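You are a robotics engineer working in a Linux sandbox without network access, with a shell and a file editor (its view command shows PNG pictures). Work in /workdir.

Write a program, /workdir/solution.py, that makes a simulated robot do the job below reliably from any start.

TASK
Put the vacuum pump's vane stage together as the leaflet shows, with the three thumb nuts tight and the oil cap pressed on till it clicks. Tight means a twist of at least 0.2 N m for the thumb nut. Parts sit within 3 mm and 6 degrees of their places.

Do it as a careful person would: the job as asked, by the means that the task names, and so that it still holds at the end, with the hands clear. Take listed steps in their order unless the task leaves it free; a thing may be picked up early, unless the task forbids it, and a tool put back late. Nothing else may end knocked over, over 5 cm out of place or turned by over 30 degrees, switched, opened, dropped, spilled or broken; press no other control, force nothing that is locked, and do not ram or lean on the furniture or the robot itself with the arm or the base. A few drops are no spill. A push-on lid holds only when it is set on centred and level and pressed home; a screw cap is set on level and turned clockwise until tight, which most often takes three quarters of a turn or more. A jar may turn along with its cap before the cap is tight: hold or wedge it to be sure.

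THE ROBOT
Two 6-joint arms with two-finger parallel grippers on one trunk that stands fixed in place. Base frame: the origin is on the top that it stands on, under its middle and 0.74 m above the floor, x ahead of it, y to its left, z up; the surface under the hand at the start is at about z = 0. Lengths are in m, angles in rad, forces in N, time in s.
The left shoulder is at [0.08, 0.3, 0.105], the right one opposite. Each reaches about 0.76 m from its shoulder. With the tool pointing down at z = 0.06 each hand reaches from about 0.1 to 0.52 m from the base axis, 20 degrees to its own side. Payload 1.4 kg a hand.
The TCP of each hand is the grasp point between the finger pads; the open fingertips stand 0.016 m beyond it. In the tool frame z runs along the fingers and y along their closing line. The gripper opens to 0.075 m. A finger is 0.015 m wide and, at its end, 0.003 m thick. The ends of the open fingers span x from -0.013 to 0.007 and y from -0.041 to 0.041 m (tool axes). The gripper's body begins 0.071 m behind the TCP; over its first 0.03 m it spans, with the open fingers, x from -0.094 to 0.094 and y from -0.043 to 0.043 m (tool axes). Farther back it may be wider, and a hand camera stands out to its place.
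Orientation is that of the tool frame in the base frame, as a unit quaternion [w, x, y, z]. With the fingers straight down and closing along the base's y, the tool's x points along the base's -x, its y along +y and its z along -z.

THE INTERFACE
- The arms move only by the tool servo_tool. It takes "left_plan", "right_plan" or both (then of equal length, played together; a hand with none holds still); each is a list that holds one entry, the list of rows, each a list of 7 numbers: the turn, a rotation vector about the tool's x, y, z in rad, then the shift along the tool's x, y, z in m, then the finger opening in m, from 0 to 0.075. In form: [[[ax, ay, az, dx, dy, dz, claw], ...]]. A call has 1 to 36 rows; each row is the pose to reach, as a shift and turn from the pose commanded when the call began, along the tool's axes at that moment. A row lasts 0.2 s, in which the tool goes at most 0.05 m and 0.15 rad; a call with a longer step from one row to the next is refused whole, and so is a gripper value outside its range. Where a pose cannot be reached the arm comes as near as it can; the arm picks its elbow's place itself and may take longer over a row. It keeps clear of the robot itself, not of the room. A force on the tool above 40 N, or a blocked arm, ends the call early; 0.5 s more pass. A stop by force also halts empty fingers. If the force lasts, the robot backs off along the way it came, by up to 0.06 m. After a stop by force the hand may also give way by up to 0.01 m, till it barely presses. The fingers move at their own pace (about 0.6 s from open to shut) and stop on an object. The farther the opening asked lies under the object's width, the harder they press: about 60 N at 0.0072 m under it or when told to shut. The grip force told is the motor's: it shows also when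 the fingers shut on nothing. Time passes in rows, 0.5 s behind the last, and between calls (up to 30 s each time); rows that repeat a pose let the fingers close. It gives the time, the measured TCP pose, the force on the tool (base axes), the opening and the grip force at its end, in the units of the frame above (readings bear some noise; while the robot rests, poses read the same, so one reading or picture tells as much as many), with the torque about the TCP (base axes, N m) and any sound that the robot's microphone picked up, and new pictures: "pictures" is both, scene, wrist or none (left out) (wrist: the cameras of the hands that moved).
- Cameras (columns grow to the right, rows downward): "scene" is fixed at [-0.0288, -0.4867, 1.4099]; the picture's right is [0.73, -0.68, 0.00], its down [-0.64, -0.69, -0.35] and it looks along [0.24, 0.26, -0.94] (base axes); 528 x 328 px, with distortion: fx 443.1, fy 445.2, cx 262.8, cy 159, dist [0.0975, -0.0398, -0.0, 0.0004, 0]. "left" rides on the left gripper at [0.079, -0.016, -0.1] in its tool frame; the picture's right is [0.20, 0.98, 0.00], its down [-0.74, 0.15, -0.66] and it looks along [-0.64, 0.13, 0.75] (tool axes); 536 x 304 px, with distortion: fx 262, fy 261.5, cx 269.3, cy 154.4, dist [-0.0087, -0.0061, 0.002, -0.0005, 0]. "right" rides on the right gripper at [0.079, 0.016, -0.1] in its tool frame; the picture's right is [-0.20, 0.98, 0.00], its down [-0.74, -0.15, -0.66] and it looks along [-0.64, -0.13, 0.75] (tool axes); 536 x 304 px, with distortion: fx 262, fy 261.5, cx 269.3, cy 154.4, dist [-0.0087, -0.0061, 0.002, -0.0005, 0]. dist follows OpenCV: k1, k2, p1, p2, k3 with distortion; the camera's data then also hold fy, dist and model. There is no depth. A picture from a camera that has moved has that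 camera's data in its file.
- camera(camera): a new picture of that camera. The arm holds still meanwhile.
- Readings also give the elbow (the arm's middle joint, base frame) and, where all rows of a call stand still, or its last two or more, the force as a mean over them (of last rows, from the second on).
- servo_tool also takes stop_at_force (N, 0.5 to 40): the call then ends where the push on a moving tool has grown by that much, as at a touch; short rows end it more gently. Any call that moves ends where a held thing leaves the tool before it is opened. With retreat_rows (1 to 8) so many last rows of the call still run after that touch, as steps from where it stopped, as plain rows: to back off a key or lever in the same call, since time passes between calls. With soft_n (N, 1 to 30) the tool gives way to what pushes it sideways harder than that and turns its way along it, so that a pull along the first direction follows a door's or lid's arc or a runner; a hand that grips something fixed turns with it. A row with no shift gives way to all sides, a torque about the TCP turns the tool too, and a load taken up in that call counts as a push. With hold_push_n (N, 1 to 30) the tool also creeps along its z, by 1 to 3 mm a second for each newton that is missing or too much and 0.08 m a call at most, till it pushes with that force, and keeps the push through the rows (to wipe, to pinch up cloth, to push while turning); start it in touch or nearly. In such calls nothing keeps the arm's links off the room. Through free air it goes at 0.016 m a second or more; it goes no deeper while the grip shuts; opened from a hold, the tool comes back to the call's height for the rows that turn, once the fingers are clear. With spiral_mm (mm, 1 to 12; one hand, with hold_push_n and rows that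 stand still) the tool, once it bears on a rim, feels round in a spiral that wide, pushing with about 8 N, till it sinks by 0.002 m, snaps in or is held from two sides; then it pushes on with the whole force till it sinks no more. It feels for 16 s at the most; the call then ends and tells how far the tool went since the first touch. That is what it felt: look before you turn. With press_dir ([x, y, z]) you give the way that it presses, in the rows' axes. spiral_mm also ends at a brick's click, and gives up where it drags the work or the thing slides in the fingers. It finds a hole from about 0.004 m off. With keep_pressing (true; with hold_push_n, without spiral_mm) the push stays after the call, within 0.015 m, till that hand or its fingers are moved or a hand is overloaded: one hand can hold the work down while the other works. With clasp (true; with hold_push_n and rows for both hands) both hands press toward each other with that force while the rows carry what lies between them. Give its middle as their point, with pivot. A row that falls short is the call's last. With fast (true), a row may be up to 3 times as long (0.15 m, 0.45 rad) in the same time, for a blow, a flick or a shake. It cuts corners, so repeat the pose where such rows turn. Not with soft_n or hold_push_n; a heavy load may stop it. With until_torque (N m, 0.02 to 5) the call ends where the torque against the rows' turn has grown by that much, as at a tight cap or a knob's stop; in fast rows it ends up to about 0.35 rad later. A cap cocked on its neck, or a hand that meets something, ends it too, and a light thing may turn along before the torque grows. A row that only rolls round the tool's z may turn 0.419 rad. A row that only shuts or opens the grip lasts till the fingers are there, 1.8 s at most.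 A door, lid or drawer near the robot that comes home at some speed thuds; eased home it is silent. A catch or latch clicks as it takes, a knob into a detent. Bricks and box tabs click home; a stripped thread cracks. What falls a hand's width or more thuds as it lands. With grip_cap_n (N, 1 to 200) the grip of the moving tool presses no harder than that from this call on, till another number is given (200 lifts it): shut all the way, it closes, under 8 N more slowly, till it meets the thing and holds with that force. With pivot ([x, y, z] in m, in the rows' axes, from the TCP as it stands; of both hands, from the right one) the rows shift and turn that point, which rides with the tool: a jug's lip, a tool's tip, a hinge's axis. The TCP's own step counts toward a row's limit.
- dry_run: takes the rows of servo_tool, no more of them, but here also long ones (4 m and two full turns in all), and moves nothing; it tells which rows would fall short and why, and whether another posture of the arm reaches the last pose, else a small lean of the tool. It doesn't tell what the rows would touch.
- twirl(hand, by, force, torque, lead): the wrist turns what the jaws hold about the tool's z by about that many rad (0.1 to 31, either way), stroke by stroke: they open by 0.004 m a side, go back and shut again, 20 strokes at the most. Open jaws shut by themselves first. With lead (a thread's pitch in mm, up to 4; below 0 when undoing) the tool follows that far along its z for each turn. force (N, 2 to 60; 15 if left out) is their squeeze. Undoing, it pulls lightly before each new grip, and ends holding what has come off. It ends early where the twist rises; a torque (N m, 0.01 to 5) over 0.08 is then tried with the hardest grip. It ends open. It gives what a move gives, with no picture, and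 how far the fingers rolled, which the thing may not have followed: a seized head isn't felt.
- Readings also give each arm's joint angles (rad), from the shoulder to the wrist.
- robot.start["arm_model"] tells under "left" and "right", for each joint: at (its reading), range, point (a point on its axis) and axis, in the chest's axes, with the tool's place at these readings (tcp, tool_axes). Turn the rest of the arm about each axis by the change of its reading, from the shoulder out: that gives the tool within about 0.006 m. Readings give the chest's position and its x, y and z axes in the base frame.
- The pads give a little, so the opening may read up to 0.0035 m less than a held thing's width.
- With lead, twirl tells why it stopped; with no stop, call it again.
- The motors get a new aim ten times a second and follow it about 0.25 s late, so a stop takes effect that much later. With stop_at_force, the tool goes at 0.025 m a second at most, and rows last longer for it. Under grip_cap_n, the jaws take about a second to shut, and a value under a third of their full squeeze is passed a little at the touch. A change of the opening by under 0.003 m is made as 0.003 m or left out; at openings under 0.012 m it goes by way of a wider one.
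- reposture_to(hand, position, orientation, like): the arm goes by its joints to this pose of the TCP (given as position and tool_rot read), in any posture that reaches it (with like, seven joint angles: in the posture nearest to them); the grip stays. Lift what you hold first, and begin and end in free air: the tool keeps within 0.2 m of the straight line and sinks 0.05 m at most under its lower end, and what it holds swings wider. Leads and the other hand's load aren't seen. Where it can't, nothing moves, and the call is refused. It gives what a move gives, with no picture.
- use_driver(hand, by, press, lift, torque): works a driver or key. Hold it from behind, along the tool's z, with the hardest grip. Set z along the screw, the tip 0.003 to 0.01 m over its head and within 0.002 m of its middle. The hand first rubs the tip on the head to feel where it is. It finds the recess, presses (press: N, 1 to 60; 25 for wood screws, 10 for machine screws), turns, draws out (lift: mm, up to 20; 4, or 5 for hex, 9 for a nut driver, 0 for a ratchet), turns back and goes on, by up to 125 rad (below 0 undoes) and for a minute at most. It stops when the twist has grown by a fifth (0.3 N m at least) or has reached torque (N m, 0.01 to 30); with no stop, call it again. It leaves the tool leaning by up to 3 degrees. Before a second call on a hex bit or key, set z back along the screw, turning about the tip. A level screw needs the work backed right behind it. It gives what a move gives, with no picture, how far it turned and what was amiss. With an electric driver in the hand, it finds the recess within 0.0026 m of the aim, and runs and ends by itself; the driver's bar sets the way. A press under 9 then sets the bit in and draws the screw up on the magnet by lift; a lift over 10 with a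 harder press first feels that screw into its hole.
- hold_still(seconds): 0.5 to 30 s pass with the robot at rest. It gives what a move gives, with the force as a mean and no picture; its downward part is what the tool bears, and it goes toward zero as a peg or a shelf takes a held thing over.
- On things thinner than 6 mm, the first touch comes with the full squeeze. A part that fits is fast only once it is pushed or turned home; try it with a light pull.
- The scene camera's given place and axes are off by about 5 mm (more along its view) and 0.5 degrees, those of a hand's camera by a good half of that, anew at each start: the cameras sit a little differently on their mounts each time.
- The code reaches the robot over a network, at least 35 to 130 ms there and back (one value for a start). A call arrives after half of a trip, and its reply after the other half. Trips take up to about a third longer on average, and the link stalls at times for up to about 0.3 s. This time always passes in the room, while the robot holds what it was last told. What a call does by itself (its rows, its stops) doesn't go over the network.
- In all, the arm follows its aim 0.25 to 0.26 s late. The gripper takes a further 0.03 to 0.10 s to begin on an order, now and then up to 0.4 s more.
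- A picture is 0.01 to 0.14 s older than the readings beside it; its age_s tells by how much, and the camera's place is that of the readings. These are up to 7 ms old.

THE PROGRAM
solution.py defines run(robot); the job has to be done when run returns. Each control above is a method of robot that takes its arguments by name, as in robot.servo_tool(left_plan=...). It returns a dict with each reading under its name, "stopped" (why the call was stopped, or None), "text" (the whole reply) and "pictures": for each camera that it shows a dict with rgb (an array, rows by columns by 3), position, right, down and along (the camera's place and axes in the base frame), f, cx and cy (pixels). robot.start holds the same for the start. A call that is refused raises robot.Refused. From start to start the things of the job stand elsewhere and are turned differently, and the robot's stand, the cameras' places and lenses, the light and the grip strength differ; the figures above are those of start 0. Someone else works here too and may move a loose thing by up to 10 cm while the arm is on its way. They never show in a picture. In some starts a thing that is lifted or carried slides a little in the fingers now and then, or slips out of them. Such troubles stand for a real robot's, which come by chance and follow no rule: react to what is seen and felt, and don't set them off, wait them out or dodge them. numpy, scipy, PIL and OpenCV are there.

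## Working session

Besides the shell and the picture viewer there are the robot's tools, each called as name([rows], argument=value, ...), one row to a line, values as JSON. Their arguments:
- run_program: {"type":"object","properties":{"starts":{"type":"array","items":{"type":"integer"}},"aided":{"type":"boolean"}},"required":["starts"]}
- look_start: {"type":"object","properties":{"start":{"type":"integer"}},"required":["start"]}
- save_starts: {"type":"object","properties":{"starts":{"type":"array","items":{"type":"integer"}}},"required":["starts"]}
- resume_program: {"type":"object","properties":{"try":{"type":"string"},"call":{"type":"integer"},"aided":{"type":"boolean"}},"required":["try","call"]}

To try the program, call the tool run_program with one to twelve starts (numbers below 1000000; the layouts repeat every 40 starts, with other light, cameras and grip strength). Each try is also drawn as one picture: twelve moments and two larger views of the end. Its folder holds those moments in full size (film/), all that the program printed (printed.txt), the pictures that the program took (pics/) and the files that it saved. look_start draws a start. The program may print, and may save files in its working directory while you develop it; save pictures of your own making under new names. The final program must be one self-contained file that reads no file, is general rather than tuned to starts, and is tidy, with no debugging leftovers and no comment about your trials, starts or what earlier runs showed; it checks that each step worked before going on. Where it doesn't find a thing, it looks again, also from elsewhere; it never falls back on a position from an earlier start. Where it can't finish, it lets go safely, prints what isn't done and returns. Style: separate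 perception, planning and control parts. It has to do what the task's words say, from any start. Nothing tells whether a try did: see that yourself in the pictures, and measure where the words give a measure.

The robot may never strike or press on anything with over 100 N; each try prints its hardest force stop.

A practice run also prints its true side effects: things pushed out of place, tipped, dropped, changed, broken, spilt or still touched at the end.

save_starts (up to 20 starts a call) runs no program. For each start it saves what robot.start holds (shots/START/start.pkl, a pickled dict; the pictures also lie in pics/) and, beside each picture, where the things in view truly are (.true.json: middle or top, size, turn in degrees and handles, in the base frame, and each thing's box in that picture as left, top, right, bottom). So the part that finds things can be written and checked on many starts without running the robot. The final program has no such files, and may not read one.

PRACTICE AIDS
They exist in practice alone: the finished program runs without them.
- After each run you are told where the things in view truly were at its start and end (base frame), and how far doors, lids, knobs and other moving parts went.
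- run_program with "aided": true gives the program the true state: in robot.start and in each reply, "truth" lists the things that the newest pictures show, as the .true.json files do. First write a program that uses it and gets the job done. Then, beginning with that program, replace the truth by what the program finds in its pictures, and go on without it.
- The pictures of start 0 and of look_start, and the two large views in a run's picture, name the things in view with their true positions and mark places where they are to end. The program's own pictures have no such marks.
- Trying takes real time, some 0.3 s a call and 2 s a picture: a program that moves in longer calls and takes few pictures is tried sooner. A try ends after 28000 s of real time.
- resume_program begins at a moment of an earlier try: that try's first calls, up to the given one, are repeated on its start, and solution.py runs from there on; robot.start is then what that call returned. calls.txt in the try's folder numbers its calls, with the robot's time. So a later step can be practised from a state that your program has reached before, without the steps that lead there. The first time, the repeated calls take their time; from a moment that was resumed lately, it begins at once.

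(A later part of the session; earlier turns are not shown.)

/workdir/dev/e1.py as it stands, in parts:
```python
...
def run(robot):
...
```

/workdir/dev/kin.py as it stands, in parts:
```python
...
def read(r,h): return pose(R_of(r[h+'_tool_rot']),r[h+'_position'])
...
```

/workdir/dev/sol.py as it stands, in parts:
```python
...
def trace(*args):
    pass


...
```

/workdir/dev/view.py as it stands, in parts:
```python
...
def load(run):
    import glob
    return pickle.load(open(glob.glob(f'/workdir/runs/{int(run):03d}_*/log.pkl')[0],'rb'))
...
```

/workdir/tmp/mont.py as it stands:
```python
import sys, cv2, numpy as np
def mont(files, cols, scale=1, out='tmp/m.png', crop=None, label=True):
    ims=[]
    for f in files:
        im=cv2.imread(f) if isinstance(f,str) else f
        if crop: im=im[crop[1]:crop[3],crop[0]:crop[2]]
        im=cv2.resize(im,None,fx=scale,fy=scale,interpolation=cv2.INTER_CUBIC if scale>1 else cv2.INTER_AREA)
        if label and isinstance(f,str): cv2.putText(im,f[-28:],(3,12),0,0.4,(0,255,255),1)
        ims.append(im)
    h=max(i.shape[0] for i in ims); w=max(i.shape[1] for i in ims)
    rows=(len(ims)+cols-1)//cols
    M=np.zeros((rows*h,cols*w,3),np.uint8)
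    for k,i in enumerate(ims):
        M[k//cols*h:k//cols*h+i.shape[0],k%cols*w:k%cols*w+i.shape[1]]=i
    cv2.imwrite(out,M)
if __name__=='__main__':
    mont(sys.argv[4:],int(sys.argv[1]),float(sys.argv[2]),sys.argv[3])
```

```bash
cd /workdir && cat src/50_planning.py src/60_control.py
```

```text
# ======================================================================================
# Planning: free space, routes, and the choice of arm and grip
# ======================================================================================

def stand_shape():
    """The camera mast and the feet of both arms."""
    s = Shape()
    s.cylinder(0, 0, 55, 0, 30)
    s.cylinder(0, 0, 28, 0, 700)
    for y in (-300, 300):
        s.cylinder(60, y, 44, 0, 60)
        s.cylinder(60, y, 58, 60, 150)
    return s.finish()


STAND = stand_shape()
PARKED = np.array([-0.8, -0.25, 1.55, 1.4, np.pi / 2, 0])
HAND_BULK = np.array([[0, 0, -0.03], [-0.04, 0, -0.09], [0.04, 0, -0.09]])
EASY_LOW = np.maximum(JOINT_LOW, [-2.3, -0.5, 0.55, -2, 0.5, -3])


def ease(q):
    """Like joint_margin, but it also keeps the arm from folding onto itself or stretching straight."""
    return np.minimum(joint_margin(q), np.nan_to_num((q - EASY_LOW).min(-1), nan=-1.0))


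def is_parked(hand):
    return abs(hand.q - PARKED).max() < 0.1


def between(waypoints, step=0.03):
    """Joint vectors along straight lines through the waypoints, the first one included."""
    parts = [np.asarray(waypoints[:1])]
    for a, b in zip(waypoints, waypoints[1:]):
        parts.append(np.linspace(a, b, int(abs((b - a) * [1, 1, 1, 0.7, 0.6, 0.4]).max() / step) + 2)[1:])
    return np.concatenate(parts)


class Planner:
    def __init__(self, world):
        self.world, self.random = world, np.random.default_rng(0)

    @staticmethod
    def link_spheres(points):
        """Spheres along the upper arm, the forearm and the wrist."""
        centres = [points[..., a, :] + t * (points[..., a + 1, :] - points[..., a, :])
                   for a, ts in ((1, (0.25, 0.5, 0.75, 1)), (2, (0.25, 0.5, 0.75, 1)), (3, (1,))) for t in ts]
        return np.stack(centres, -2), np.full(len(centres), 0.045)

    def clearance(self, hand, q, gap, ignore=None, alone=False):
        """For a stack of joint vectors: the least distance of the arm and its load from all else."""
        T, points, _ = hand.chain.links(q + hand.error(q))
        spheres, held = hand_spheres(gap), self.world.held_by(hand)
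        if held is not None and held is not ignore:
            skin = apply(held.local, np.r_[held.shape.corners, held.shape.points[::8]])
            spheres = np.r_[spheres, np.c_[skin, np.zeros(len(skin))]]
        links, link_radii = self.link_spheres(points)
        own = apply(T, spheres[:, :3])
        least = (norm(own[:, :, None] - links[:, None, :3]) - spheres[:, 3:] - 0.03).min((1, 2))
        least = np.minimum(least, (STAND.distance(own) - spheres[:, 3]).min(1))
        centres, radii = np.concatenate([own, links[:, 3:]], 1), np.r_[spheres[:, 3], link_radii[3:]]
        least = np.minimum(least, (centres[..., 2] - radii).min(1))
        least = np.minimum(least, STAND.solids[1].distance(links).min(1) - 0.045)
        for other in () if alone else set(self.world.hands.values()) - {hand}:
            T_other, points, _ = other.chain.links(other.q)
            bulk = np.r_[self.link_spheres(points)[0], apply(T_other, HAND_BULK)]
            least = np.minimum(least, (norm(centres[:, :, None] - bulk) - radii[:, None] - 0.075).min((1, 2)))
        for thing in self.world.things:
            if thing is not held and thing is not ignore:
                local = apply(inverse(thing.pose()), centres)
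                near = norm(local - thing.shape.middle) - radii < thing.shape.radius + 0.03
                if near.any():
                    distance = np.ones(near.shape)
                    distance[near] = thing.shape.distance(local[near])
                    least = np.minimum(least, (distance - radii).min(1))
        return least

    @staticmethod
    def raised(hand, q, height):
        """The joints with the tool lifted by shoulder and elbow alone."""
        q = q.copy()
        for _ in range(4):
            J = hand.chain.jacobian(q, hand.chain.tool(q)[:3, 3])[3:, 1:3]
            q[1:3] += np.linalg.solve(J.T @ J + 1e-3 * np.eye(2), J.T @ Z * height / 4)
        return np.clip(q, EASY_LOW + 0.03, JOINT_HIGH - 0.03)

    def is_free(self, hand, path, gap):
        room = self.clearance(hand, path, gap)
        tcp = hand.chain.tool(path)[:, :3, 3]
        needed = np.minimum.reduce([np.full(len(path), 0.014)] + [
            room[k] - 0.002 + 0.2 * np.maximum(norm(tcp - tcp[k]) - 0.03, 0) for k in (0, -1)])
        return bool((room >= needed).all())

    def route(self, hand, goal, gap):
        """A free path of joint vectors from where the arm is to the goal."""
        start, middle = hand.q, (hand.q + goal) / 2
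        heights = (0.03, 0.06, 0.1, 0.15)
        detours = [[]] + [[self.raised(hand, middle, h)] for h in heights] + [
            [self.raised(hand, start, a), self.raised(hand, goal, b)] for a in heights for b in heights]
        detours.sort(key=lambda vias: len(between([start, *vias, goal])))
        for _ in range(60):
            via = self.raised(hand, middle + self.random.normal(0, [0.4, 0.4, 0.3, 0.4, 0.2, 0.6]), 0.12)
            detours.append([self.raised(hand, start, 0.06), via, self.raised(hand, goal, 0.06)])
        for vias in detours:
            path = between([start, *vias, goal])
            if self.is_free(hand, path, gap):
                return path
        raise Trouble("there is no free way for the arm")

    def cost(self, hand, tools, rises, gap, ignore, least=0.0008):
        """How awkward each tool pose is, if the tool also has to reach the rises straight above it."""
        flat = tools.reshape(-1, 4, 4)
        _, first, back = np.unique(flat.reshape(len(flat), -1).round(5) + 0.0, axis=0, return_index=True, return_inverse=True)
        q = np.array([hand.joints_for(shift(0, 0, rise) @ flat[first]) for rise in rises])
        margin = ease(q).min(0)
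        cost, usable = np.full(len(first), np.inf), margin > 0.07
        if usable.any():
            room = self.clearance(hand, q[0][usable], gap, ignore, alone=True)
            cost[usable] = np.where(room > least, 30 * np.maximum(0.25 - margin[usable], 0) ** 2
                                    + 0.004 / (np.clip(room, 0, 0.012) + 0.001), np.inf)
        return cost[back.ravel()].reshape(tools.shape[:-2])

    def pick_costs(self, hand, thing, T):
        kind, cost = thing.kind, thing.kind.costs.copy()
        for width in np.unique(kind.widths):
            same = kind.widths == width
            cost[same] += self.cost(hand, T @ kind.grips[same], (0, 0.03), width + 0.01, thing)
        return cost

    def place_costs(self, hand, thing, goal, low, high):
        """For each grip, the cost of the best of the thing's turns at the goal."""
        kind, cost = thing.kind, np.zeros(len(thing.kind.grips))
        for width in np.unique(kind.widths):
            same = kind.widths == width
            tools = goal @ shift(0, 0, low) @ kind.turns[:, None] @ kind.grips[same]
            cost[same] = self.cost(hand, tools, (0, high - low), width + 0.005, thing).min(0)
        return cost

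    def best_grip(self, thing, start, goal, low, high, hands=None):
        """The cheapest way to carry a thing from start to goal in one grip: (cost, hand, grip index)."""
        best = (np.inf, None, None)
        for hand in hands or self.world.hands.values():
            cost = self.pick_costs(hand, thing, start)
            if np.isfinite(cost).any():
                cost = cost + self.place_costs(hand, thing, goal, low, high)
                if cost.min() < best[0]:
                    best = (cost.min(), hand, cost.argmin())
        return best

    def viewpoint(self, hand, point, distance, unlike=()):
        """A tool pose from which the camera sees a point well, and from another side than before."""
        tools = (spin(Z, ALL_ROUND * DEG)[:, None] @ spin(Y, -np.array(PITCHES) * DEG) @ DOWN).reshape(-1, 4, 4)
        ray = hand.camera.local[:3, :3] @ unit(np.array([0, -0.28, 1]))
        tools[:, :3, 3] = point - tools[:, :3, :3] @ (hand.camera.local[:3, 3] + distance * ray)
        rays = tools[:, :3, :3] @ ray
        cost = self.cost(hand, tools, (0,), 0.075, None, 0.035) + 2 * angle_between(rays, -Z) ** 2
        cost += 0.1 * np.nan_to_num(abs(hand.joints_for(tools) - hand.q).max(1))
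        for eye in unlike:
            cost += 3 * np.exp(-(angle_between(rays, point - eye) / 0.4) ** 2)
        return tools[cost.argmin()] if np.isfinite(cost.min()) else None

    def best_turn(self, hand, thing, goal, low, high):
        """The goal, turned as suits the hand that now holds the thing; None if it is out of reach."""
        turns = thing.kind.turns
        tools = goal @ shift(0, 0, low) @ turns @ inverse(thing.local)
        cost = self.cost(hand, tools, (0, high - low), hand.gap + 0.005, thing)
        return turns[cost.argmin()] if np.isfinite(cost.min()) else None


class Lookout:
    """Chooses from where to look for things: high postures in which the camera looks nearly straight down."""

    def __init__(self, world, planner):
        self.world, self.planner = world, planner
        cells = np.mgrid[0:0.7:0.025, -0.8:0.81:0.025, 0.02:0.03].reshape(3, -1).T
        reach = np.min([norm(cells - hand.chain.base) for hand in world.hands.values()], axis=0)
        self.cells = cells[(reach < 0.68) & (STAND.distance(cells) > 0.02)]
        hand = world.hands["left"]
        q = planner.random.uniform([-1.9, -0.4, 1.0, 0.9, 0.7, -1.95], [0.9, 0.4, 2.0, 1.45, 2.4, 1.95], (30000, 6))
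        tool = hand.chain.tool(q)
        self.postures = q[(abs(tool[:, 2, 3] - 0.32) < 0.05) & (tool[:, 1, 3] > 0.02)
                          & ((tool @ hand.camera.local)[:, 2, 2] < -0.85)][:400]

    def expectation(self, near=None):
        """How likely each cell is to hold a missing thing: close to where it was, or among the others."""
        known = [thing.pose()[:2, 3] for thing in self.world.things if thing.parent is None]
        middle = np.mean([(0.3, 0.0)] * 2 + known, axis=0)
        likely = np.exp(-0.5 * norm((self.cells[:, :2] - middle) / [0.3, 0.4]) ** 2)
        return likely if near is None else likely + 200 * np.exp(-0.5 * (norm(self.cells - near) / 0.08) ** 2)

    def coverage(self, hand, q, kinds):
        """For each kind, posture and cell: how well a thing that stands there would show, from 0 to 1."""
        cameras = hand.pose_at(q) @ hand.camera.local
        seen = (self.cells - cameras[:, None, :3, 3]) @ cameras[:, :3, :3]
        room, sharpness = room_in_view(seen), np.clip((0.66 - norm(seen)) / 0.16, 0, 1)
        return np.array([np.clip((room - min(kind.shape.radius, 0.07)) / 0.04 + 0.3, 0, 1) * sharpness for kind in kinds])

    def next_view(self, kinds, wanted):
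        """The hand and posture that show most of the wanted cells for the least travel."""
        options = []
        for hand in self.world.hands.values():
            gain = np.einsum("kpc,kc->p", self.coverage(hand, self.postures, kinds), wanted)
            gain *= (self.planner.clearance(hand, self.postures, 0.0, alone=True) > 0.04)
            gain /= 1 + 0.06 * abs(self.postures - hand.q).max(1) + 0.3 * is_parked(hand)
            options.append((gain.max(), hand, self.postures[gain.argmax()]))
        return max(options, key=lambda option: option[0])[1:]
# ======================================================================================
# Control: moving one arm against the friction of its joints
# ======================================================================================

def read_pose(reply, name):
    w, x, y, z = reply[name + "_tool_rot"]
    return pose(Rotation.from_quat([x, y, z, w]).as_matrix(), reply[name + "_position"])


def read_joints(reply, hand):
    """The joint readings, sharpened by the tool's pose, which is told with more digits."""
    q = np.array(reply[hand.name + "_joint angles"])[[0, 1, 3, 4, 5, 6]]
    T, told = hand.chain.tool(q), read_pose(reply, hand.name)
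    miss = np.r_[untwist(told @ inverse(T))[:3], told[:3, 3] - T[:3, 3]]
    J, weight = hand.chain.jacobian(q, T[:3, 3]), np.repeat([8e-4, 1e-4], 3) ** -2
    return q + np.linalg.solve(J.T @ (J * weight[:, None]) + np.eye(6) / 7e-4 ** 2, J.T @ (weight * miss))


class Lag:
    """A joint stops short of its aim by its friction, and droops under weight. This learns by how
    much, with a small Kalman filter for each joint."""

    def __init__(self, hand):
        self.hand = hand
        # Columns: friction, its growth with reach, droop, its growth with reach and with the load.
        self.terms = MM * np.array([[10, 0, 0, 0, 0], [20, 60, -2, -10, -120], [21, 20, -4, -30, -120],
                                    [24, 0, 0, 0, -1000], [22, 0, 0, 0, -700], [18, 0, 0, 0, -700]])
        sigma = abs(self.terms) * 0.25 + MM * np.array([1, 15, 3, 25, 0])
        self.cov = sigma[:, :, None] ** 2 * np.eye(5)

    def causes(self, q, heading):
        own, held = self.hand.chain.levers(q)
        own = own - [0, 0.25, 0.25, 0, 0, 0]
        return np.stack(np.broadcast_arrays(heading, heading * own, 1, own, held * self.hand.load), -1)

    def aim(self, q, heading=0.0):
        """The aim that brings the joints to q, each coming from the side that its heading tells."""
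        return q + (self.causes(q, heading) * self.terms).sum(-1)

    def learn(self, miss, heading, driven):
        self.cov[:, 2, 2] += 0.001 ** 2
        for j, causes in zip(np.flatnonzero(driven), self.causes(self.hand.q, heading)[driven]):
            gain = self.cov[j] @ causes / (causes @ self.cov[j] @ causes + 0.004 ** 2 + 0.1 * miss[j] ** 2)
            self.terms[j] -= gain * miss[j]
            self.cov[j] -= np.outer(gain, causes @ self.cov[j])


class Arm:
    """Turns joint paths into rows for one arm, and passes what it is told on to the world."""

    def __init__(self, robot, world, hand):
        self.robot, self.world, self.hand, self.name = robot, world, hand, hand.name
        self.lag, self.command, self.opening = Lag(hand), None, 0.075
        self.take(robot.start)

    def take(self, reply):
        """Passes a reply's readings and pictures on to the world."""
        self.reply = reply
        for hand in self.world.hands.values():
            hand.moved_to(read_joints(reply, hand))
            hand.gap = reply[hand.name + "_finger_gap"]
        if reply.get("stopped") or any("out of reach" in key for key in reply):
            self.command = None
        if reply is not self.robot.start and self.name in (reply.get("pictures") or {}):
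            self.world.look(self.hand, reply["pictures"][self.name])

    def anchor(self):
        """Makes the commanded pose, which the rows count from, a known one."""
        T = self.hand.chain.tool(self.lag.aim(self.hand.q))
        x, y, z, w = Rotation.from_matrix(T[:3, :3]).as_quat().tolist()
        self.take(self.robot.reposture_to(hand=self.name, position=T[:3, 3].tolist(), orientation=[w, x, y, z]))
        self.command = T

    def send(self, aims, look=False, openings=None, **options):
        """Runs through the joint aims, one row each, with more rows where a step is too long."""
        if self.command is None:
            self.anchor()
        chain = self.hand.chain
        openings = np.broadcast_to(self.opening if openings is None else openings, len(aims))
        rows, last = [], self.command
        for T, opening in zip(chain.tool(np.asarray(aims)), openings):
            step = untwist(inverse(last) @ T)
            count = int(max(norm(step[:3]) / 0.148, norm(step[3:]) / 0.049)) + 1
            rows += [(last @ twist(step * k / count), float(opening)) for k in range(1, count + 1)]
            last = T
        self.opening = float(openings[-1])
        while rows and self.command is not None:
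            now, rows = rows[:36], rows[36:]
            plan = [[*untwist(inverse(self.command) @ T).tolist(), opening] for T, opening in now]
            self.command = now[-1][0]
            self.take(self.robot.servo_tool(**{self.name + "_plan": [plan]}, **options,
                                            pictures="wrist" if look and not rows else "none"))
        return self.command is not None

    def paced(self, path, stride):
        """The path cut into rows of even length that start and end gently."""
        T = self.hand.chain.tool(path)
        turn = np.arccos(np.clip((np.einsum("nij,nij->n", T[1:, :3, :3], T[:-1, :3, :3]) - 1) / 2, -1, 1))
        along = np.r_[0, np.cumsum(np.maximum(norm(np.diff(T[:, :3, 3], axis=0)) / stride, turn / 0.125))]
        marks = np.cumsum(np.r_[0.5, np.ones(max(0, int(np.ceil(along[-1] - 1)))), 0.5])
        return np.array([np.interp(marks / marks[-1] * along[-1], along, joint) for joint in path.T]).T

    def follow(self, path, stride=0.04, look=False, learn=True, **options):
        """Follows a path of joint vectors that begins where the arm is."""
        start = self.hand.q
        marks = self.paced(np.asarray(path), stride)
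        steps = np.diff(marks, axis=0, prepend=start[None])
        heading = np.clip(steps / 0.0008, -1, 1)
        aims = self.lag.aim(np.r_[[start], marks, marks[-1:], marks[-1:]], np.r_[heading[:1], heading, heading[-1:], 0 * heading[:1]])
        done = self.send(np.clip(aims, JOINT_LOW + 0.003, JOINT_HIGH - 0.003), look, **options)
        trace("follow", self, start, marks, aims, learn)
        miss = self.hand.q - marks[-1]
        if done and learn:
            self.lag.learn(miss, heading[-1], (abs(heading[-1]) == 1) & (abs(marks[-1] - start) > 0.006))
        if abs(marks[-1] - start).max() > 0.4 or learn and abs(miss).max() > 0.015:
            self.command = None
        return done

    def line_to(self, tool):
        """The path that takes the true tool straight to a pose."""
        start = self.hand.pose()
        step = untwist(inverse(start) @ tool)
        count = int(max(norm(step[:3]) / 0.1, norm(step[3:]) / 0.01)) + 1
        path = self.hand.joints_for(np.array([start @ twist(step * k / count) for k in range(1, count + 1)]))
        if joint_margin(path).min() < -0.01:
            raise Trouble("the arm cannot reach that pose")
        return np.r_[[self.hand.q], path]

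    def move(self, tool, stride=0.012, **options):
        return self.follow(self.line_to(tool), stride, **options)

    def feel_in(self, force, radius):
        """Presses down and feels round in a spiral till the held thing sinks."""
        reply = self.robot.servo_tool(**{self.name + "_plan": [[[0.0] * 6 + [self.opening]] * 2]}, hold_push_n=force,
                                      spiral_mm=radius / MM, press_dir=(-self.hand.pose()[2, :3]).tolist(), pictures="wrist")
        self.command = None
        self.take(reply)

    def rest(self, opening=None, rows=1, look=False, **options):
        """Stays put, perhaps to move the fingers or to take a picture."""
        return self.send([self.lag.aim(self.hand.q)] * rows, look, opening, **options)
```

```bash
cd /workdir && cat src/70_job.py dev/harness.py dev/e1.py dev/view.py dev/tr dev/sim.py dev/layouts.py
```

```text
# ======================================================================================
# The job
# ======================================================================================

NEEDED = {PUMP: 1, LEAFLET: 1, RING: 1, COVER: 1, VANE_RACK: 1, PIN_RACK: 1, ROTOR: 1, NUT: 3, CAP: 1}


class Seat:
    """A place for a thing, in the frame of the thing that takes it. Heights count from that place:
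    the thing meets the first rim at mouth, and the fingers let go at release."""

    def __init__(self, kind, parent, local, mouth=0.0, release=0.0, play=0.7):
        self.kind, self.parent, self.local = kind, parent, local
        self.mouth, self.release, self.play = mouth * MM, release * MM, play * MM

    def pose(self, height=0.0):
        return (np.eye(4) if self.parent is None else self.parent.pose()) @ self.local @ shift(0, 0, height)

    def offset(self, thing):
        """The twist from the seat to the thing, without the turn that a round thing doesn't show."""
        T = inverse(self.pose()) @ thing.pose()
        return untwist(T @ spin(Z, -yaw_of(T)) if thing.kind.round else T)


class Job:
    def __init__(self, robot):
        self.robot, self.world = robot, World()
        self.planner = Planner(self.world)
        self.lookout = Lookout(self.world, self.planner)
        self.arms = {name: Arm(robot, self.world, hand) for name, hand in self.world.hands.items()}

    # ---- getting about

    def travel(self, arm, goal, opening=None, look=False):
        path = self.planner.route(arm.hand, goal, max(arm.hand.gap, opening or 0))
        if opening is not None:
            arm.opening = opening
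        arm.follow(path, look=look)

    def use(self, hand):
        """The arm of a hand, once the other arm is out of its way."""
        for arm in self.arms.values():
            if arm.hand is not hand and not is_parked(arm.hand):
                self.travel(arm, PARKED)
        return self.arms[hand.name]

    # ---- finding things

    def survey(self):
        for arm in self.arms.values():
            arm.follow(between([arm.hand.q, self.planner.raised(arm.hand, arm.hand.q, 0.1), PARKED]), look=True)
        self.search()

    def missing(self):
        return [kind for kind, count in NEEDED.items() if len(self.world.all(kind)) < count]

    def search(self, near=None):
        """Looks the table over, view by view, till all things are found."""
        unseen = {kind: 1.0 for kind in self.missing()}
        for view in range(26):
            kinds = [kind for kind in self.missing() if kind is not LEAFLET or view < 8 and near is None]
            if not kinds:
                return
            likely = self.lookout.expectation(near)
            hand, posture = self.lookout.next_view(kinds, [likely * unseen[kind] for kind in kinds])
            self.travel(self.use(hand), posture, 0.0, look=True)
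            for kind, shown in zip(kinds, self.lookout.coverage(hand, hand.q[None], kinds)):
                unseen[kind] = unseen[kind] * (1 - 0.8 * shown[0])
                while kind in self.missing() and self.world.discover(hand, kind):
                    pass
        raise Trouble("found no " + ", no ".join(kind.name for kind in kinds))

    def inspect(self, arm, thing, unlike=(), distance=0.2):
        """Takes a good look at a thing. Tells whether it is there; None if that doesn't show."""
        point = apply(thing.pose(), thing.shape.middle[None])[0]
        tool = self.planner.viewpoint(arm.hand, point, distance + 0.6 * thing.shape.radius, unlike)
        if tool is None:
            return None
        self.travel(arm, arm.hand.joints_for(tool), 0.075, look=True)
        return thing.seen

    def get_bearings(self, arm, thing, tool):
        """Looks at a thing from a safe distance till the hand knows its way to a pose close to it."""
        hand, eyes = arm.hand, []
        while len(eyes) < 3 and hand.doubt(hand.joints_for(tool), thing) > 4.5 * MM:
            trace("doubt", thing.name, hand.doubt(hand.joints_for(tool), thing) / MM)
            self.inspect(arm, thing, eyes, 0.2 if eyes else 0.23)
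            eyes.append(hand.camera.pose()[:3, 3])

    # ---- picking up

    def pick(self, thing, seat):
        kind = thing.kind
        for _ in range(6):
            before = thing.pose()
            cost, hand, k = self.planner.best_grip(thing, before, seat.pose(), seat.release, seat.mouth + 0.012)
            if hand is None:
                raise Trouble("no grip")
            arm, grip, width = self.use(hand), kind.grips[k], kind.widths[k]
            trace("grip", thing.name, hand.name, cost, "yaw", yaw_of(before @ grip @ DOWN) / DEG, "pitch", np.arcsin(-grip[2, 0]) / DEG, width)
            self.get_bearings(arm, thing, before @ grip)
            if norm(thing.pose()[:3, 3] - before[:3, 3]) > 0.008:
                continue
            self.travel(arm, hand.joints_for(shift(0, 0, 0.03) @ thing.pose() @ grip), min(width + 0.016, 0.075), look=True)
            if not thing.seen and not self.inspect(arm, thing):
                self.world.things.remove(thing)
                self.search(before[:3, 3])
                thing = self.world.all(kind)[-1]
            elif norm(thing.pose()[:3, 3] - before[:3, 3]) < 0.008:
                break
        for _ in range(3):
            arm.move(thing.pose() @ grip, look=True)
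            miss = untwist(inverse(hand.pose()) @ thing.pose() @ grip)
            trace("at grip", miss[:3] / DEG, miss[3:] / MM)
            if norm(miss[3:]) < 1.6 * MM:
                break
        arm.rest(0.0, rows=4)
        trace("gap", hand.gap / MM, width / MM, arm.reply[hand.name + "_grip_force"])
        if abs(hand.gap + 1.2 * MM - width) > 3 * MM:
            raise Trouble("missed")
        self.attach(hand, thing, grip)
        arm.move(shift(0, 0, 0.03) @ hand.pose(), look=True)
        trace("in hand", (untwist(thing.local @ grip) / np.repeat([DEG, MM], 3)))
        return arm, thing

    def attach(self, hand, thing, grip):
        """Notes that the pads have squared the thing up and centred it between them."""
        closing, point = grip[:3, 1], grip[:3, 3]
        thing.put(hand, inverse(hand.pose()) @ thing.pose(), spread(1.2, 1.5, 0.7, 0.5))
        rows = np.array([np.r_[np.cross(point, closing), closing] / (0.15 * MM), np.r_[np.cross(Z, closing), 0, 0, 0] / (0.3 * DEG)])
        self.world.belief.update(hand, thing, inverse(grip), rows.T @ rows)
        hand.load = thing.kind.weight

    # ---- putting in

    def carry(self, arm, thing, seat, height, stride=0.012, look=False, **options):
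        """Moves the held thing straight to a height over its seat."""
        goal = seat.pose(height)
        if thing.kind.round:
            goal = goal @ spin(Z, yaw_of(inverse(goal) @ thing.pose()))
        return arm.move(goal @ inverse(thing.local), stride, look=look, **options)

    def present(self, arm, thing, seat):
        hand = arm.hand
        turn = self.planner.best_turn(hand, thing, seat.pose(), seat.release, seat.mouth + 0.012)
        if turn is None:
            raise Trouble("out of reach")
        seat.local = seat.local @ turn
        self.travel(arm, hand.joints_for(seat.pose(seat.mouth + 0.012) @ inverse(thing.local)), look=True)
        self.report(thing, seat, "presented")

    def report(self, thing, seat, what):
        e = seat.offset(thing)
        trace(what, e[:3] / DEG, (e[3:] - [0, 0, seat.mouth]) / MM)
        return e
import pickle as _pk, time as _time, traceback as _tb
np.set_printoptions(precision=2,suppress=True,linewidth=200)
LOG=[]; EV=[]; _out=open('trace.txt','w'); NCALL=[0]
def say(*a):
    print(f'[{NCALL[0]}]',*a,file=_out,flush=True)
def trace(what,*a):
    if what=='sight':
        hand,thing,fit,T,cov=a
        if fit is not None:
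            d=untwist(inverse(T)@fit.T)
            say(f'     see {thing.name[:9]:9s} sup {fit.support:.2f} len {fit.length:4.0f} chi {fit.surprise(T,cov):5.1f}',np.r_[d[:3]/DEG,d[3:]/MM].round(1))
            EV.append(dict(ev='sight',n=NCALL[0],hand=hand.name,name=thing.name,prior=T,fit=fit.T,info=fit.information,support=fit.support,length=fit.length,q=hand.q,gap=hand.gap,load=hand.load,
                held=thing.parent is hand,idx=thing.slot[0],blockers=[(getattr(next((k for k in KINDS_() if k.shape is s),None),'name',None),P) for s,P in W[0].blockers(hand,thing)]))
    elif what=='follow':
        arm,start,marks,aims,learn=a
        EV.append(dict(ev='follow',n=NCALL[0],hand=arm.name,start=start,marks=marks,aims=aims,end=arm.hand.q,load=arm.hand.load,learn=learn))
    else: say(what,*a)
def KINDS_(): return [v for v in globals().values() if isinstance(v,Kind)]
W=[None]
class Logged:
    def __init__(s,robot): s.robot=robot; s.start=robot.start; s.Refused=robot.Refused; LOG.append(('start',{'n0':0},robot.start))
    def __getattr__(s,name):
        def call(**k):
            t=_time.time()
            try: r=getattr(s.robot,name)(**k)
            except s.robot.Refused as e:
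                LOG.append((name,k,str(e))); NCALL[0]+=1; say('REFUSED',name,e); raise
            LOG.append((name,k,r)); NCALL[0]+=1
            h=k.get('hand') or ('left' if 'left_plan' in k else 'right')
            known=('stopped','text','time_s','pictures','truth','chest position','chest axes')
            extra={a:b for a,b in r.items() if a not in known and not a.startswith(('left_','right_')) and 'joints allow' not in a}
            say(f"  {name} {h} rows {len(k.get(h+'_plan',[[]])[0])} t {r.get('time_s')} gap {r.get(h+'_finger_gap')} F {r.get(h+'_ft_force')} M {r.get(h+'_ft_torque')}",r.get('stopped') or '',extra or '')
            return r
        return call
def dump(): _pk.dump((LOG,EV),open('log.pkl','wb'))
def checkpoint(job):
    arms=list(job.arms.values()); keep=[(a.robot,a.reply) for a in arms]; r=job.robot
    for a in arms: a.robot=None; a.reply=None
    job.robot=None; pic=job.world.picture; job.world.picture=None
    class P(_pk.Pickler):
        def persistent_id(s,o):
            for n,v in globals().items():
                if isinstance(v,Kind) and (o is v or o is v.shape): return n+('' if o is v else '.shape')
                if isinstance(v,type) and o is v: return n
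    P(open(f'cp{NCALL[0]}.pkl','wb')).dump(job)
    for a,(x,y) in zip(arms,keep): a.robot=x; a.reply=y
    job.robot=r; job.world.picture=pic; say('CHECKPOINT')
def restore(path,robot):
    class U(_pk.Unpickler):
        def persistent_load(s,n): return eval(n)
    job=U(open(path,'rb')).load(); job.robot=robot; W[0]=job.world
    for a in job.arms.values(): a.robot=robot; a.reply=robot.start
    NCALL[0]=LOG[0][1]['n0']=int(path.split('cp')[-1].split('.')[0]); return job
def tru(arm,name=None):
    return [(t['name'][-5:],[round(c*1e3) for c in t['centre']],t['yaw'],t['tilt']) for t in arm.reply.get('truth',[]) if (t['name'].endswith(name) if name else abs(t['centre'][0]-.3)<.06 and t['centre'][2]>.05)]
def bring(job,seat):
    thing=next(t for t in job.world.all(seat.kind) if not t.fitted)
    c,h,k=job.planner.best_grip(thing,thing.pose(),seat.pose(),seat.release,seat.mouth+.012)
    if h is not None:
        tools=seat.pose(seat.mouth)@thing.kind.turns@thing.kind.grips[k]; job.get_bearings(job.use(h),job.world.all(PUMP)[0],tools[ease(h.joints_for(tools)).argmax()])
    arm,thing=job.pick(thing,seat); say(tru(arm,thing.name)); job.present(arm,thing,seat)
    for k in range(4):
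        job.carry(arm,thing,seat,seat.mouth+.004,look=True); e=job.report(thing,seat,'hover')
        if norm(e[3:5])<seat.play: break
    say(tru(arm,thing.name)); return arm,thing
def ins(job,seat):
    arm,thing=bring(job,seat)
    job.carry(arm,thing,seat,seat.mouth-.006,look=True,learn=False); e=job.report(thing,seat,'down')
    if e[5]>seat.mouth-.0035:
        arm.feel_in(8,.004); e=job.report(thing,seat,'spiral')
    if e[5]<seat.mouth-.0035:
        job.carry(arm,thing,seat,seat.release,look=True,learn=False); e=job.report(thing,seat,'in')
    say(tru(arm,thing.name))
    if e[5]>seat.release+.004: raise Trouble('stuck')
    arm.rest(arm.hand.gap+.007,rows=3); thing.put(seat.parent,seat.local,spread(.5,2,.5,1)); arm.hand.load=0; thing.fitted=True
    arm.move(shift(0,0,.03)@arm.hand.pose(),look=True); job.report(thing,seat,'left'); say(tru(arm))
    checkpoint(job); return thing
def run(robot):
    robot=Logged(robot); job=Job(robot); w=W[0]=job.world
    try:
        job.survey(); checkpoint(job); pump=w.all(PUMP)[0]
        for x,y in DOWELS: ins(job,Seat(PIN,pump,shift(x*MM,y*MM,-.008),8,.5))
        rotor=ins(job,Seat(ROTOR,pump,shift(-.003,0,0),24.5,0))
        ins(job,Seat(RING,pump,np.eye(4),51,14))
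        for k in range(4): ins(job,Seat(VANE,rotor,spin(Z,k*np.pi/2)@shift(.0185,0,0),28,13,.5))
        ins(job,Seat(COVER,pump,shift(0,0,.028),23,0))
    except Exception: say(_tb.format_exc()); print(_tb.format_exc()[-300:])
    dump()
import sys,pickle; sys.path.insert(0,'/workdir/dev'); sys.path.insert(0,'/workdir/tmp')
from sol import *
import sol
from mont import mont
KIND={v.name:v for v in vars(sol).values() if isinstance(v,Kind)}
def load(run):
    import glob
    return pickle.load(open(glob.glob(f'/workdir/runs/{int(run):03d}_*/log.pkl')[0],'rb'))
def picof(LOG,n):
    off=getattr(LOG,'off',0); P=LOG[n][2]['pictures']; h=[k for k in P if k!='scene'][0]; return P[h],h
def blockers(e):
    return [((KIND[n].shape if n else finger_shape(e['gap'],-.0164 if e['hand']=='left' else .0164)),P) for n,P in e['blockers']]
def show(LOG,EV,n,s=1.5,w=800,h=456,at=None,marks=True,n0=0,gamma=.8):
    p,hand=picof(LOG,n-n0); pic=Picture(p,48); c=np.array([268,152.])
    E=[e for e in EV if e['ev']=='sight' and e['n']==n]
    if at is not None:
        c=pic.project(apply(inverse(Hand(Belief(),hand).camera.local),np.array([[0,0,at]])))[0]
    M=np.array([[-s,0,w/2+c[0]*s],[0,-s,h/2+c[1]*s]],float)
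    im=cv2.warpAffine((255*(p['rgb'][:,:,::-1]/255.)**gamma).astype(np.uint8),M,(w,h),flags=cv2.INTER_LANCZOS4)
    for e in E if marks else []:
        o=Outline(pic,KIND[e['name']].shape,e['fit'],blockers(e))
        col=(0,0,255) if e['support']<.45 else (0,255,255) if e['held'] else (0,200,0)
        for u in o.at(e['fit'])[0]@M[:,:2].T+M[:,2]: cv2.circle(im,(int(u[0]*4),int(u[1]*4)),3,col,-1,cv2.LINE_AA,2)
    cv2.putText(im,str(n),(4,16),0,.55,(255,0,255),2); return im
if __name__=='__main__':
    import argparse
    a=argparse.ArgumentParser(); a.add_argument('run'); a.add_argument('ns',nargs='+',type=int); a.add_argument('-s',type=float,default=1.2); a.add_argument('-z',type=float); a.add_argument('-c',type=int,default=3); a.add_argument('-n',action='store_true'); a.add_argument('-W',type=int); a.add_argument('-H',type=int)
    a=a.parse_args(); LOG,EV=load(a.run); n0=LOG[0][1].get('n0',0)
    w,h=(int(536*a.s),int(304*a.s)) if a.z is None else (a.W or 520,a.H or 420)
    mont([show(LOG,EV,n,a.s,w,h,None if a.z is None else a.z*MM,not a.n,n0) for n in a.ns],a.c,1,'/workdir/tmp/a.png')
#!/bin/bash
# usage: tr run [from] [to] [v]
f=$(ls -d /workdir/runs/$(printf %03d $1)_*)/trace.txt
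awk -F'[][]' -v a=${2:-0} -v b=${3:-99999} '/^\[[0-9]+\]/{n=$2} n>=a&&n<=b' $f | if [ "$4" = v ]; then cat; elif [ "$4" = m ]; then grep -v "     see "; else grep -v -e "     see " -e "servo_tool.*\]  $" -e reposture; fi | cut -c1-${COLS:-200}
import sys; sys.path.insert(0,'/workdir/dev')
from sol import *
import layouts
np.set_printoptions(precision=2,suppress=True,linewidth=200)
KN={'slotted rotor':ROTOR,'stator ring':RING,'end cover':COVER,'thumb nut':NUT,'oil cap':CAP}
def world_of(s):
    w=World(); y0=layouts.Y0[s%40]; y0=.3 if y0 is None else y0
    for h in w.hands.values(): h.q=PARKED.copy()
    z=np.zeros(6); w.pump=w.add(PUMP,shift(.3,y0,.052),z)
    r=w.add(PIN_RACK,shift(.38,y0+.31,0),z)
    for p in PIN_PLACES: w.add(PIN,shift(np.array(p)*MM),z,r)
    r=w.add(VANE_RACK,shift(.23,y0-.24,0),z)
    for p in VANE_PLACES: w.add(VANE,shift(np.array(p)*MM),z,r)
    w.leaflet=shift(5,0,0)
    for t in layouts.layout(s):
        if t['name'] in KN: w.add(KN[t['name']],shift(*t['centre'][:2],0)@spin(Z,(t['yaw']+90)*DEG),z)
        if t['name']=='leaflet': w.leaflet=shift(*t['centre'][:2],0)@spin(Z,(t['yaw']+90)*DEG)
    return w
WEDGE=Hull([[x,y,z] for y in(-.21,.21) for x,z in((-.0965,0),(.0965,0),(.0965,.265))])
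import json,numpy as np
Y0=[-.1,-.2,0,-.1,None,0,0,-.15,.2,-.05,0,-.05,.3,-.1,-.1,-.1,-.1,-.1,.3,.1,.1,-.2,-.1,-.15,-.1,0,0,-.05,0,.1,0,0,-.1,.1,-.3,0,-.05,0,-.1,-.2]
def layout(s):
    T={}
    for c in('scene','left','right'):
        for t in json.load(open(f'/workdir/shots/{s%40}/pics/000_{c}.true.json'))['things']: T[(t['name'],tuple(t['centre']))]=t
    return list(T.values())
```

```bash
cd /workdir && cat > dev/tr <<'EOF'
#!/bin/bash
# usage: tr run[:start] [from] [to] [v|m]
r=${1%%:*}; s=${1#*:}; [ "$s" = "$1" ] && s='*'
f=$(ls -d /workdir/runs/$(printf %03d $r)_start$s | head -1)/trace.txt
awk -F'[][]' -v a=${2:-0} -v b=${3:-99999} '/^\[[0-9]+\]/{n=$2} n>=a&&n<=b' $f | if [ "$4" = v ]; then cat; elif [ "$4" = m ]; then grep -v "     see "; else grep -v -e "     see " -e "servo_tool.*\]  $" -e reposture; fi | cut -c1-${COLS:-200}
EOF
python - <<'EOF'
import re
s=open('/workdir/dev/view.py').read()
s=s.replace("""    return pickle.load(open(glob.glob(f'/workdir/runs/{int(run):03d}_*/log.pkl')[0],'rb'))""","""    r,_,st=str(run).partition(':')
    return pickle.load(open(glob.glob(f'/workdir/runs/{int(r):03d}_start{st or "*"}/log.pkl')[0],'rb'))""")
open('/workdir/dev/view.py','w').write(s)
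EOF
ls runs/016_start18; cat runs/016_start18/printed.txt; dev/tr 16:18 0 99 v; echo; dev/tr 16:5; echo; dev/tr 16:19
```

```text
calls.txt
film
film.png
pics
printed.txt
solution.py
trace.txt
[1]   reposture_to left rows 0 t 0.8 gap 0.0749 F [0.7, 0.5, 0.1] M [0.01, -0.02, 0.01]  
[2]   servo_tool left rows 14 t 4.2 gap 0.0749 F [-0.3, 0.0, -0.6] M [0.03, 0.02, -0.04]  
[3]   reposture_to right rows 0 t 5.0 gap 0.0749 F [0.3, 0.1, -1.4] M [-0.03, -0.01, 0.03]  
[4]   servo_tool right rows 14 t 8.4 gap 0.0749 F [1.3, -0.3, -1.5] M [0.0, 0.0, 0.0]  
[5]   reposture_to left rows 0 t 9.7 gap 0.0749 F [-0.3, -0.9, -1.2] M [0.0, -0.02, 0.0]  
[6]   servo_tool left rows 18 t 13.8 gap 0.0 F [-0.2, 0.0, -0.6] M [0.04, 0.0, 0.0]  

[6] found pump base 0.7972856760787734 882.0 [300.61  -3.19] -0.2742223319635185
[6] found stator ring 0.8247778977448882 762.0 [159.43 145.62] -108.6446239683577
[6] found thumb nut 0.8678006622634293 108.0 [133.09 -11.82] -1.2346343397789896e-07
[6] found thumb nut 0.8575503222955919 102.0 [421.19 -62.22] -2.793952056361522e-07
[6] found oil cap 0.7490802189306572 68.0 [ 170.06 -131.7 ] -4.7611707516645115e-06
[8] found leaflet 0.9926742531263606 374.0 [ 624.98 -115.18] 0.28794547241234714
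[8] found end cover 0.7760738444920133 358.0 [ 320.32 -312.44] 89.07879129446756
[8] found thumb nut 0.8622559074709013 98.0 [  32.23 -168.38] 6.413228240649116e-07
[10] found pin rack 0.9826209176192846 214.0 [382.13 302.96] 178.84662970587948
[10] found rotor 0.8928317860038085 300.0 [214.64 291.87] 80.3353921589135
[16] found vane rack 0.887232957441078 300.0 [ 235.03 -237.86] -179.61841218793705
[16] CHECKPOINT
[18] grip dowel pin left 0.7395669491593606 yaw 105.36212481937089 pitch 10.0 0.008
[22] at grip [-0.14 -0.18  0.29] [-0.37  0.12  0.64]
[23] gap 6.7 8.0 50.5
[24] in hand [-0.15 -0.05  0.06 -0.87  0.08  0.46]
[24] [('l pin', [381, 332, 50], -90.0, 0), ('l pin', [380, 288, 21], -90.0, 0)]
[25] presented [ 0.78 -0.71 -0.  ] [3.61 3.24 8.62]
[27] hover [ 0.26 -0.01 -0.  ] [ 0.29 -0.27  5.31]
[27] [('l pin', [323, 41, 75], -179.0, 1), ('l pin', [380, 288, 21], -90.0, 0)]
[28] down [ 0.05 -0.05  0.  ] [ 0.91 -0.69 -3.04]
[29]   servo_tool left rows 2 t 97.3 gap 0.0067 F [-3.1, 4.7, 9.0] M [0.02, 0.02, -0.03]  {'the left tool went since the first touch': [0.0003, 0.0, -0.0044]}
[29] spiral [ 0.12  0.45 -0.  ] [ 0.13 -1.2  -8.86]
[31] in [-0.27 -0.11  0.  ] [ 0.37 -1.17 -8.67]
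[31] [('l pin', [323, 40, 61], -180.0, 2), ('l pin', [380, 288, 21], -90.0, 0)]
[33] left [ 0.04  0.09 -0.  ] [ 0.15 -0.1  -7.62]
[33] [('l pin', [323, 40, 61], -180.0, 2)]
[33] CHECKPOINT
[33] grip dowel pin left 0.7393983162310893 yaw 90.30789435379121 pitch 10.0 0.008
[36] at grip [ 0.18 -0.11  0.04] [-1.33 -0.62 -0.41]
[37] gap 6.7 8.0 51.1
[38] in hand [-0.21 -0.17 -0.01 -1.82  0.02 -0.1 ]
[38] [('l pin', [382, 288, 52], -90.0, 0)]
[39] presented [ 2.56  2.22 -0.  ] [-0.66  6.64  0.24]
[41] hover [-7.54 -0.15 -0.  ] [-0.23 -0.99  7.32]
[42] hover [ 1.72 -2.9   0.  ] [-3.78 -2.4   7.04]
[43] hover [-5.28 -2.55 -0.  ] [0.23 0.82 2.84]
[43] Traceback (most recent call last):
  File "solution.py", line 1560, in run
    for x,y in DOWELS: ins(job,Seat(PIN,pump,shift(x*MM,y*MM,-.008),8,.5))
                       ~~~^^^^^^^^^^^^^^^^^^^^^^^^^^^^^^^^^^^^^^^^^^^^^^^^
  File "solution.py", line 1545, in ins
    arm,thing=bring(job,seat)
              ~~~~~^^^^^^^^^^
  File "solution.py", line 1541, in bring
    job.carry(arm,thing,seat,seat.mouth+.004,look=True); e=job.report(thing,seat,'hover')
    ~~~~~~~~~^^^^^^^^^^^^^^^^^^^^^^^^^^^^^^^^^^^^^^^^^^
  File "solution.py", line 1461, in carry
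    return arm.move(goal @ inverse(thing.local), stride, look=look, **options)
           ~~~~~~~~^^^^^^^^^^^^^^^^^^^^^^^^^^^^^^^^^^^^^^^^^^^^^^^^^^^^^^^^^^^
  File "solution.py", line 1307, in move
    return self.follow(self.line_to(tool), stride, **options)
                       ~~~~~~~~~~~~^^^^^^
  File "solution.py", line 1303, in line_to
    raise Trouble("the arm cannot reach that pose")
<run_path>.Trouble: the arm cannot reach that pose


[6] found leaflet 0.9958732689461235 398.0 [ 557.27 -148.24] -7.062242624469354
[6] found stator ring 0.8332299561224343 700.0 [126.95 128.84] 167.16773848775966
[6] found thumb nut 0.873251966050559 96.0 [283.42 -90.54] -4.195114727294535e-06
[6] found thumb nut 0.85487548890012 108.0 [421.51   5.94] 2.0694603433224858e-08
[6] found oil cap 0.864613641155689 72.0 [325.72 -40.64] -2.3545430680163544e-08
[8] found pump base 0.8914058892940054 762.0 [306.21  85.88] -3.5584162794149994
[8] found thumb nut 0.8537194647212454 102.0 [412.79 201.11] -2.7228553859330023e-07
[10] found end cover 0.820629104591383 476.0 [ 327.   -329.62] 85.52340766729843
[10] found vane rack 0.9116129220595781 290.0 [ 226.23 -143.51] -2.2360330602651204
[14] found rotor 0.8595565340255367 238.0 [527.46 317.3 ] -4.8238198369406105
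[18] found pin rack 0.9348435225185953 212.0 [395.25 394.35] -2.480291607866519
[18] CHECKPOINT
[18] grip dowel pin left 0.7395672543001206 yaw 12.519682406110203 pitch 10.0 0.008
[22] at grip [-0.03 -0.72  0.53] [-2.88  1.37 -2.81]
[23] at grip [ 0.22  0.84 -0.46] [ 4.13 -0.54  3.23]
[24] at grip [ 0.14 -0.49  0.32] [-3.03  0.46 -1.41]
[25] gap 6.7 8.0 49.7
[26] in hand [-0.19 -2.86  0.11 -1.42  0.09 -1.43]
[26] [('l pin', [380, 432, 21], -90.0, 0), ('l pin', [384, 389, 55], -90.0, 1)]
[27] presented [-0.52  0.13  0.  ] [-0.73  1.34  7.98]
[29] hover [-0.13 -0.13 -0.  ] [ 1.2  -0.66  3.21]
[30] hover [0.47 0.17 0.  ] [-0.75  2.55  6.16]
[31] hover [ 0.1  -0.09 -0.  ] [0.26 0.42 4.22]
[31] [('l pin', [324, 140, 74], 119.0, 2)]
[32] down [-0.2  -0.12  0.  ] [ 0.13 -0.06 -2.85]
[33]   servo_tool left rows 2 t 109.0 gap 0.0067 F [-2.7, 0.5, 7.9] M [0.03, -0.02, 0.03]  {'the left tool went since the first touch': [-0.001, -0.0003, -0.0052]}
[33] spiral [1.22 1.2  0.  ] [ 0.33  0.45 -8.02]
[35] in [-0.1  -0.13  0.  ] [ 0.52  0.31 -8.01]
[35] [('l pin', [323, 140, 62], 119.0, 2)]
[37] left [-0.29  0.25 -0.  ] [ 0.43  0.44 -6.34]
[37] [('l pin', [323, 140, 62], 119.0, 2)]
[37] CHECKPOINT
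[37] grip dowel pin left 0.7294679921192252 yaw 43.153147729006115 pitch 10.0 0.008
[40] at grip [ 0.41 -0.34  0.25] [-2.04 -0.17 -0.49]
[41] at grip [-0.24  0.22 -0.37] [ 0.03  0.29 -0.19]
[42] gap 6.7 8.0 49.9
[43] in hand [ -0.65 -10.26  -0.46   5.54  -0.44  -0.46]
[43] [('l pin', [381, 433, 51], -90.0, 1)]
[44] presented [-7.88  6.66  0.  ] [-0.68 -2.3   8.19]
[46] hover [-0.66  0.21  0.  ] [-1.24 -2.4   2.97]
[47] hover [ 1.71 -1.11  0.  ] [-1.08 -2.29  5.36]
[48] hover [ 0.66 -0.6   0.  ] [ 2.11 -0.18  4.69]
[49] hover [0.08 0.08 0.  ] [0.07 2.36 4.36]
[49] [('l pin', [322, 55, 71], 91.0, 3)]
[50] down [ 1.2   0.07 -0.  ] [-0.02  1.59  3.36]
[51]   servo_tool left rows 2 t 165.2 gap 0.0065 F [-1.5, 0.5, 7.2] M [-0.03, 0.02, 0.05]  {'the left tool went since the first touch': [-0.0003, -0.0003, 0.0]}
[51] spiral [1.76 1.6  0.  ] [-0.76  1.95  3.71]
[51] [('l pin', [322, 55, 69], 91.0, 3)]
[51] Traceback (most recent call last):
  File "solution.py", line 1560, in run
    for x,y in DOWELS: ins(job,Seat(PIN,pump,shift(x*MM,y*MM,-.008),8,.5))
                       ~~~^^^^^^^^^^^^^^^^^^^^^^^^^^^^^^^^^^^^^^^^^^^^^^^^
  File "solution.py", line 1552, in ins
    if e[5]>seat.release+.004: raise Trouble('stuck')
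                               ^^^^^^^^^^^^^^^^^^^^^^
<run_path>.Trouble: stuck
```

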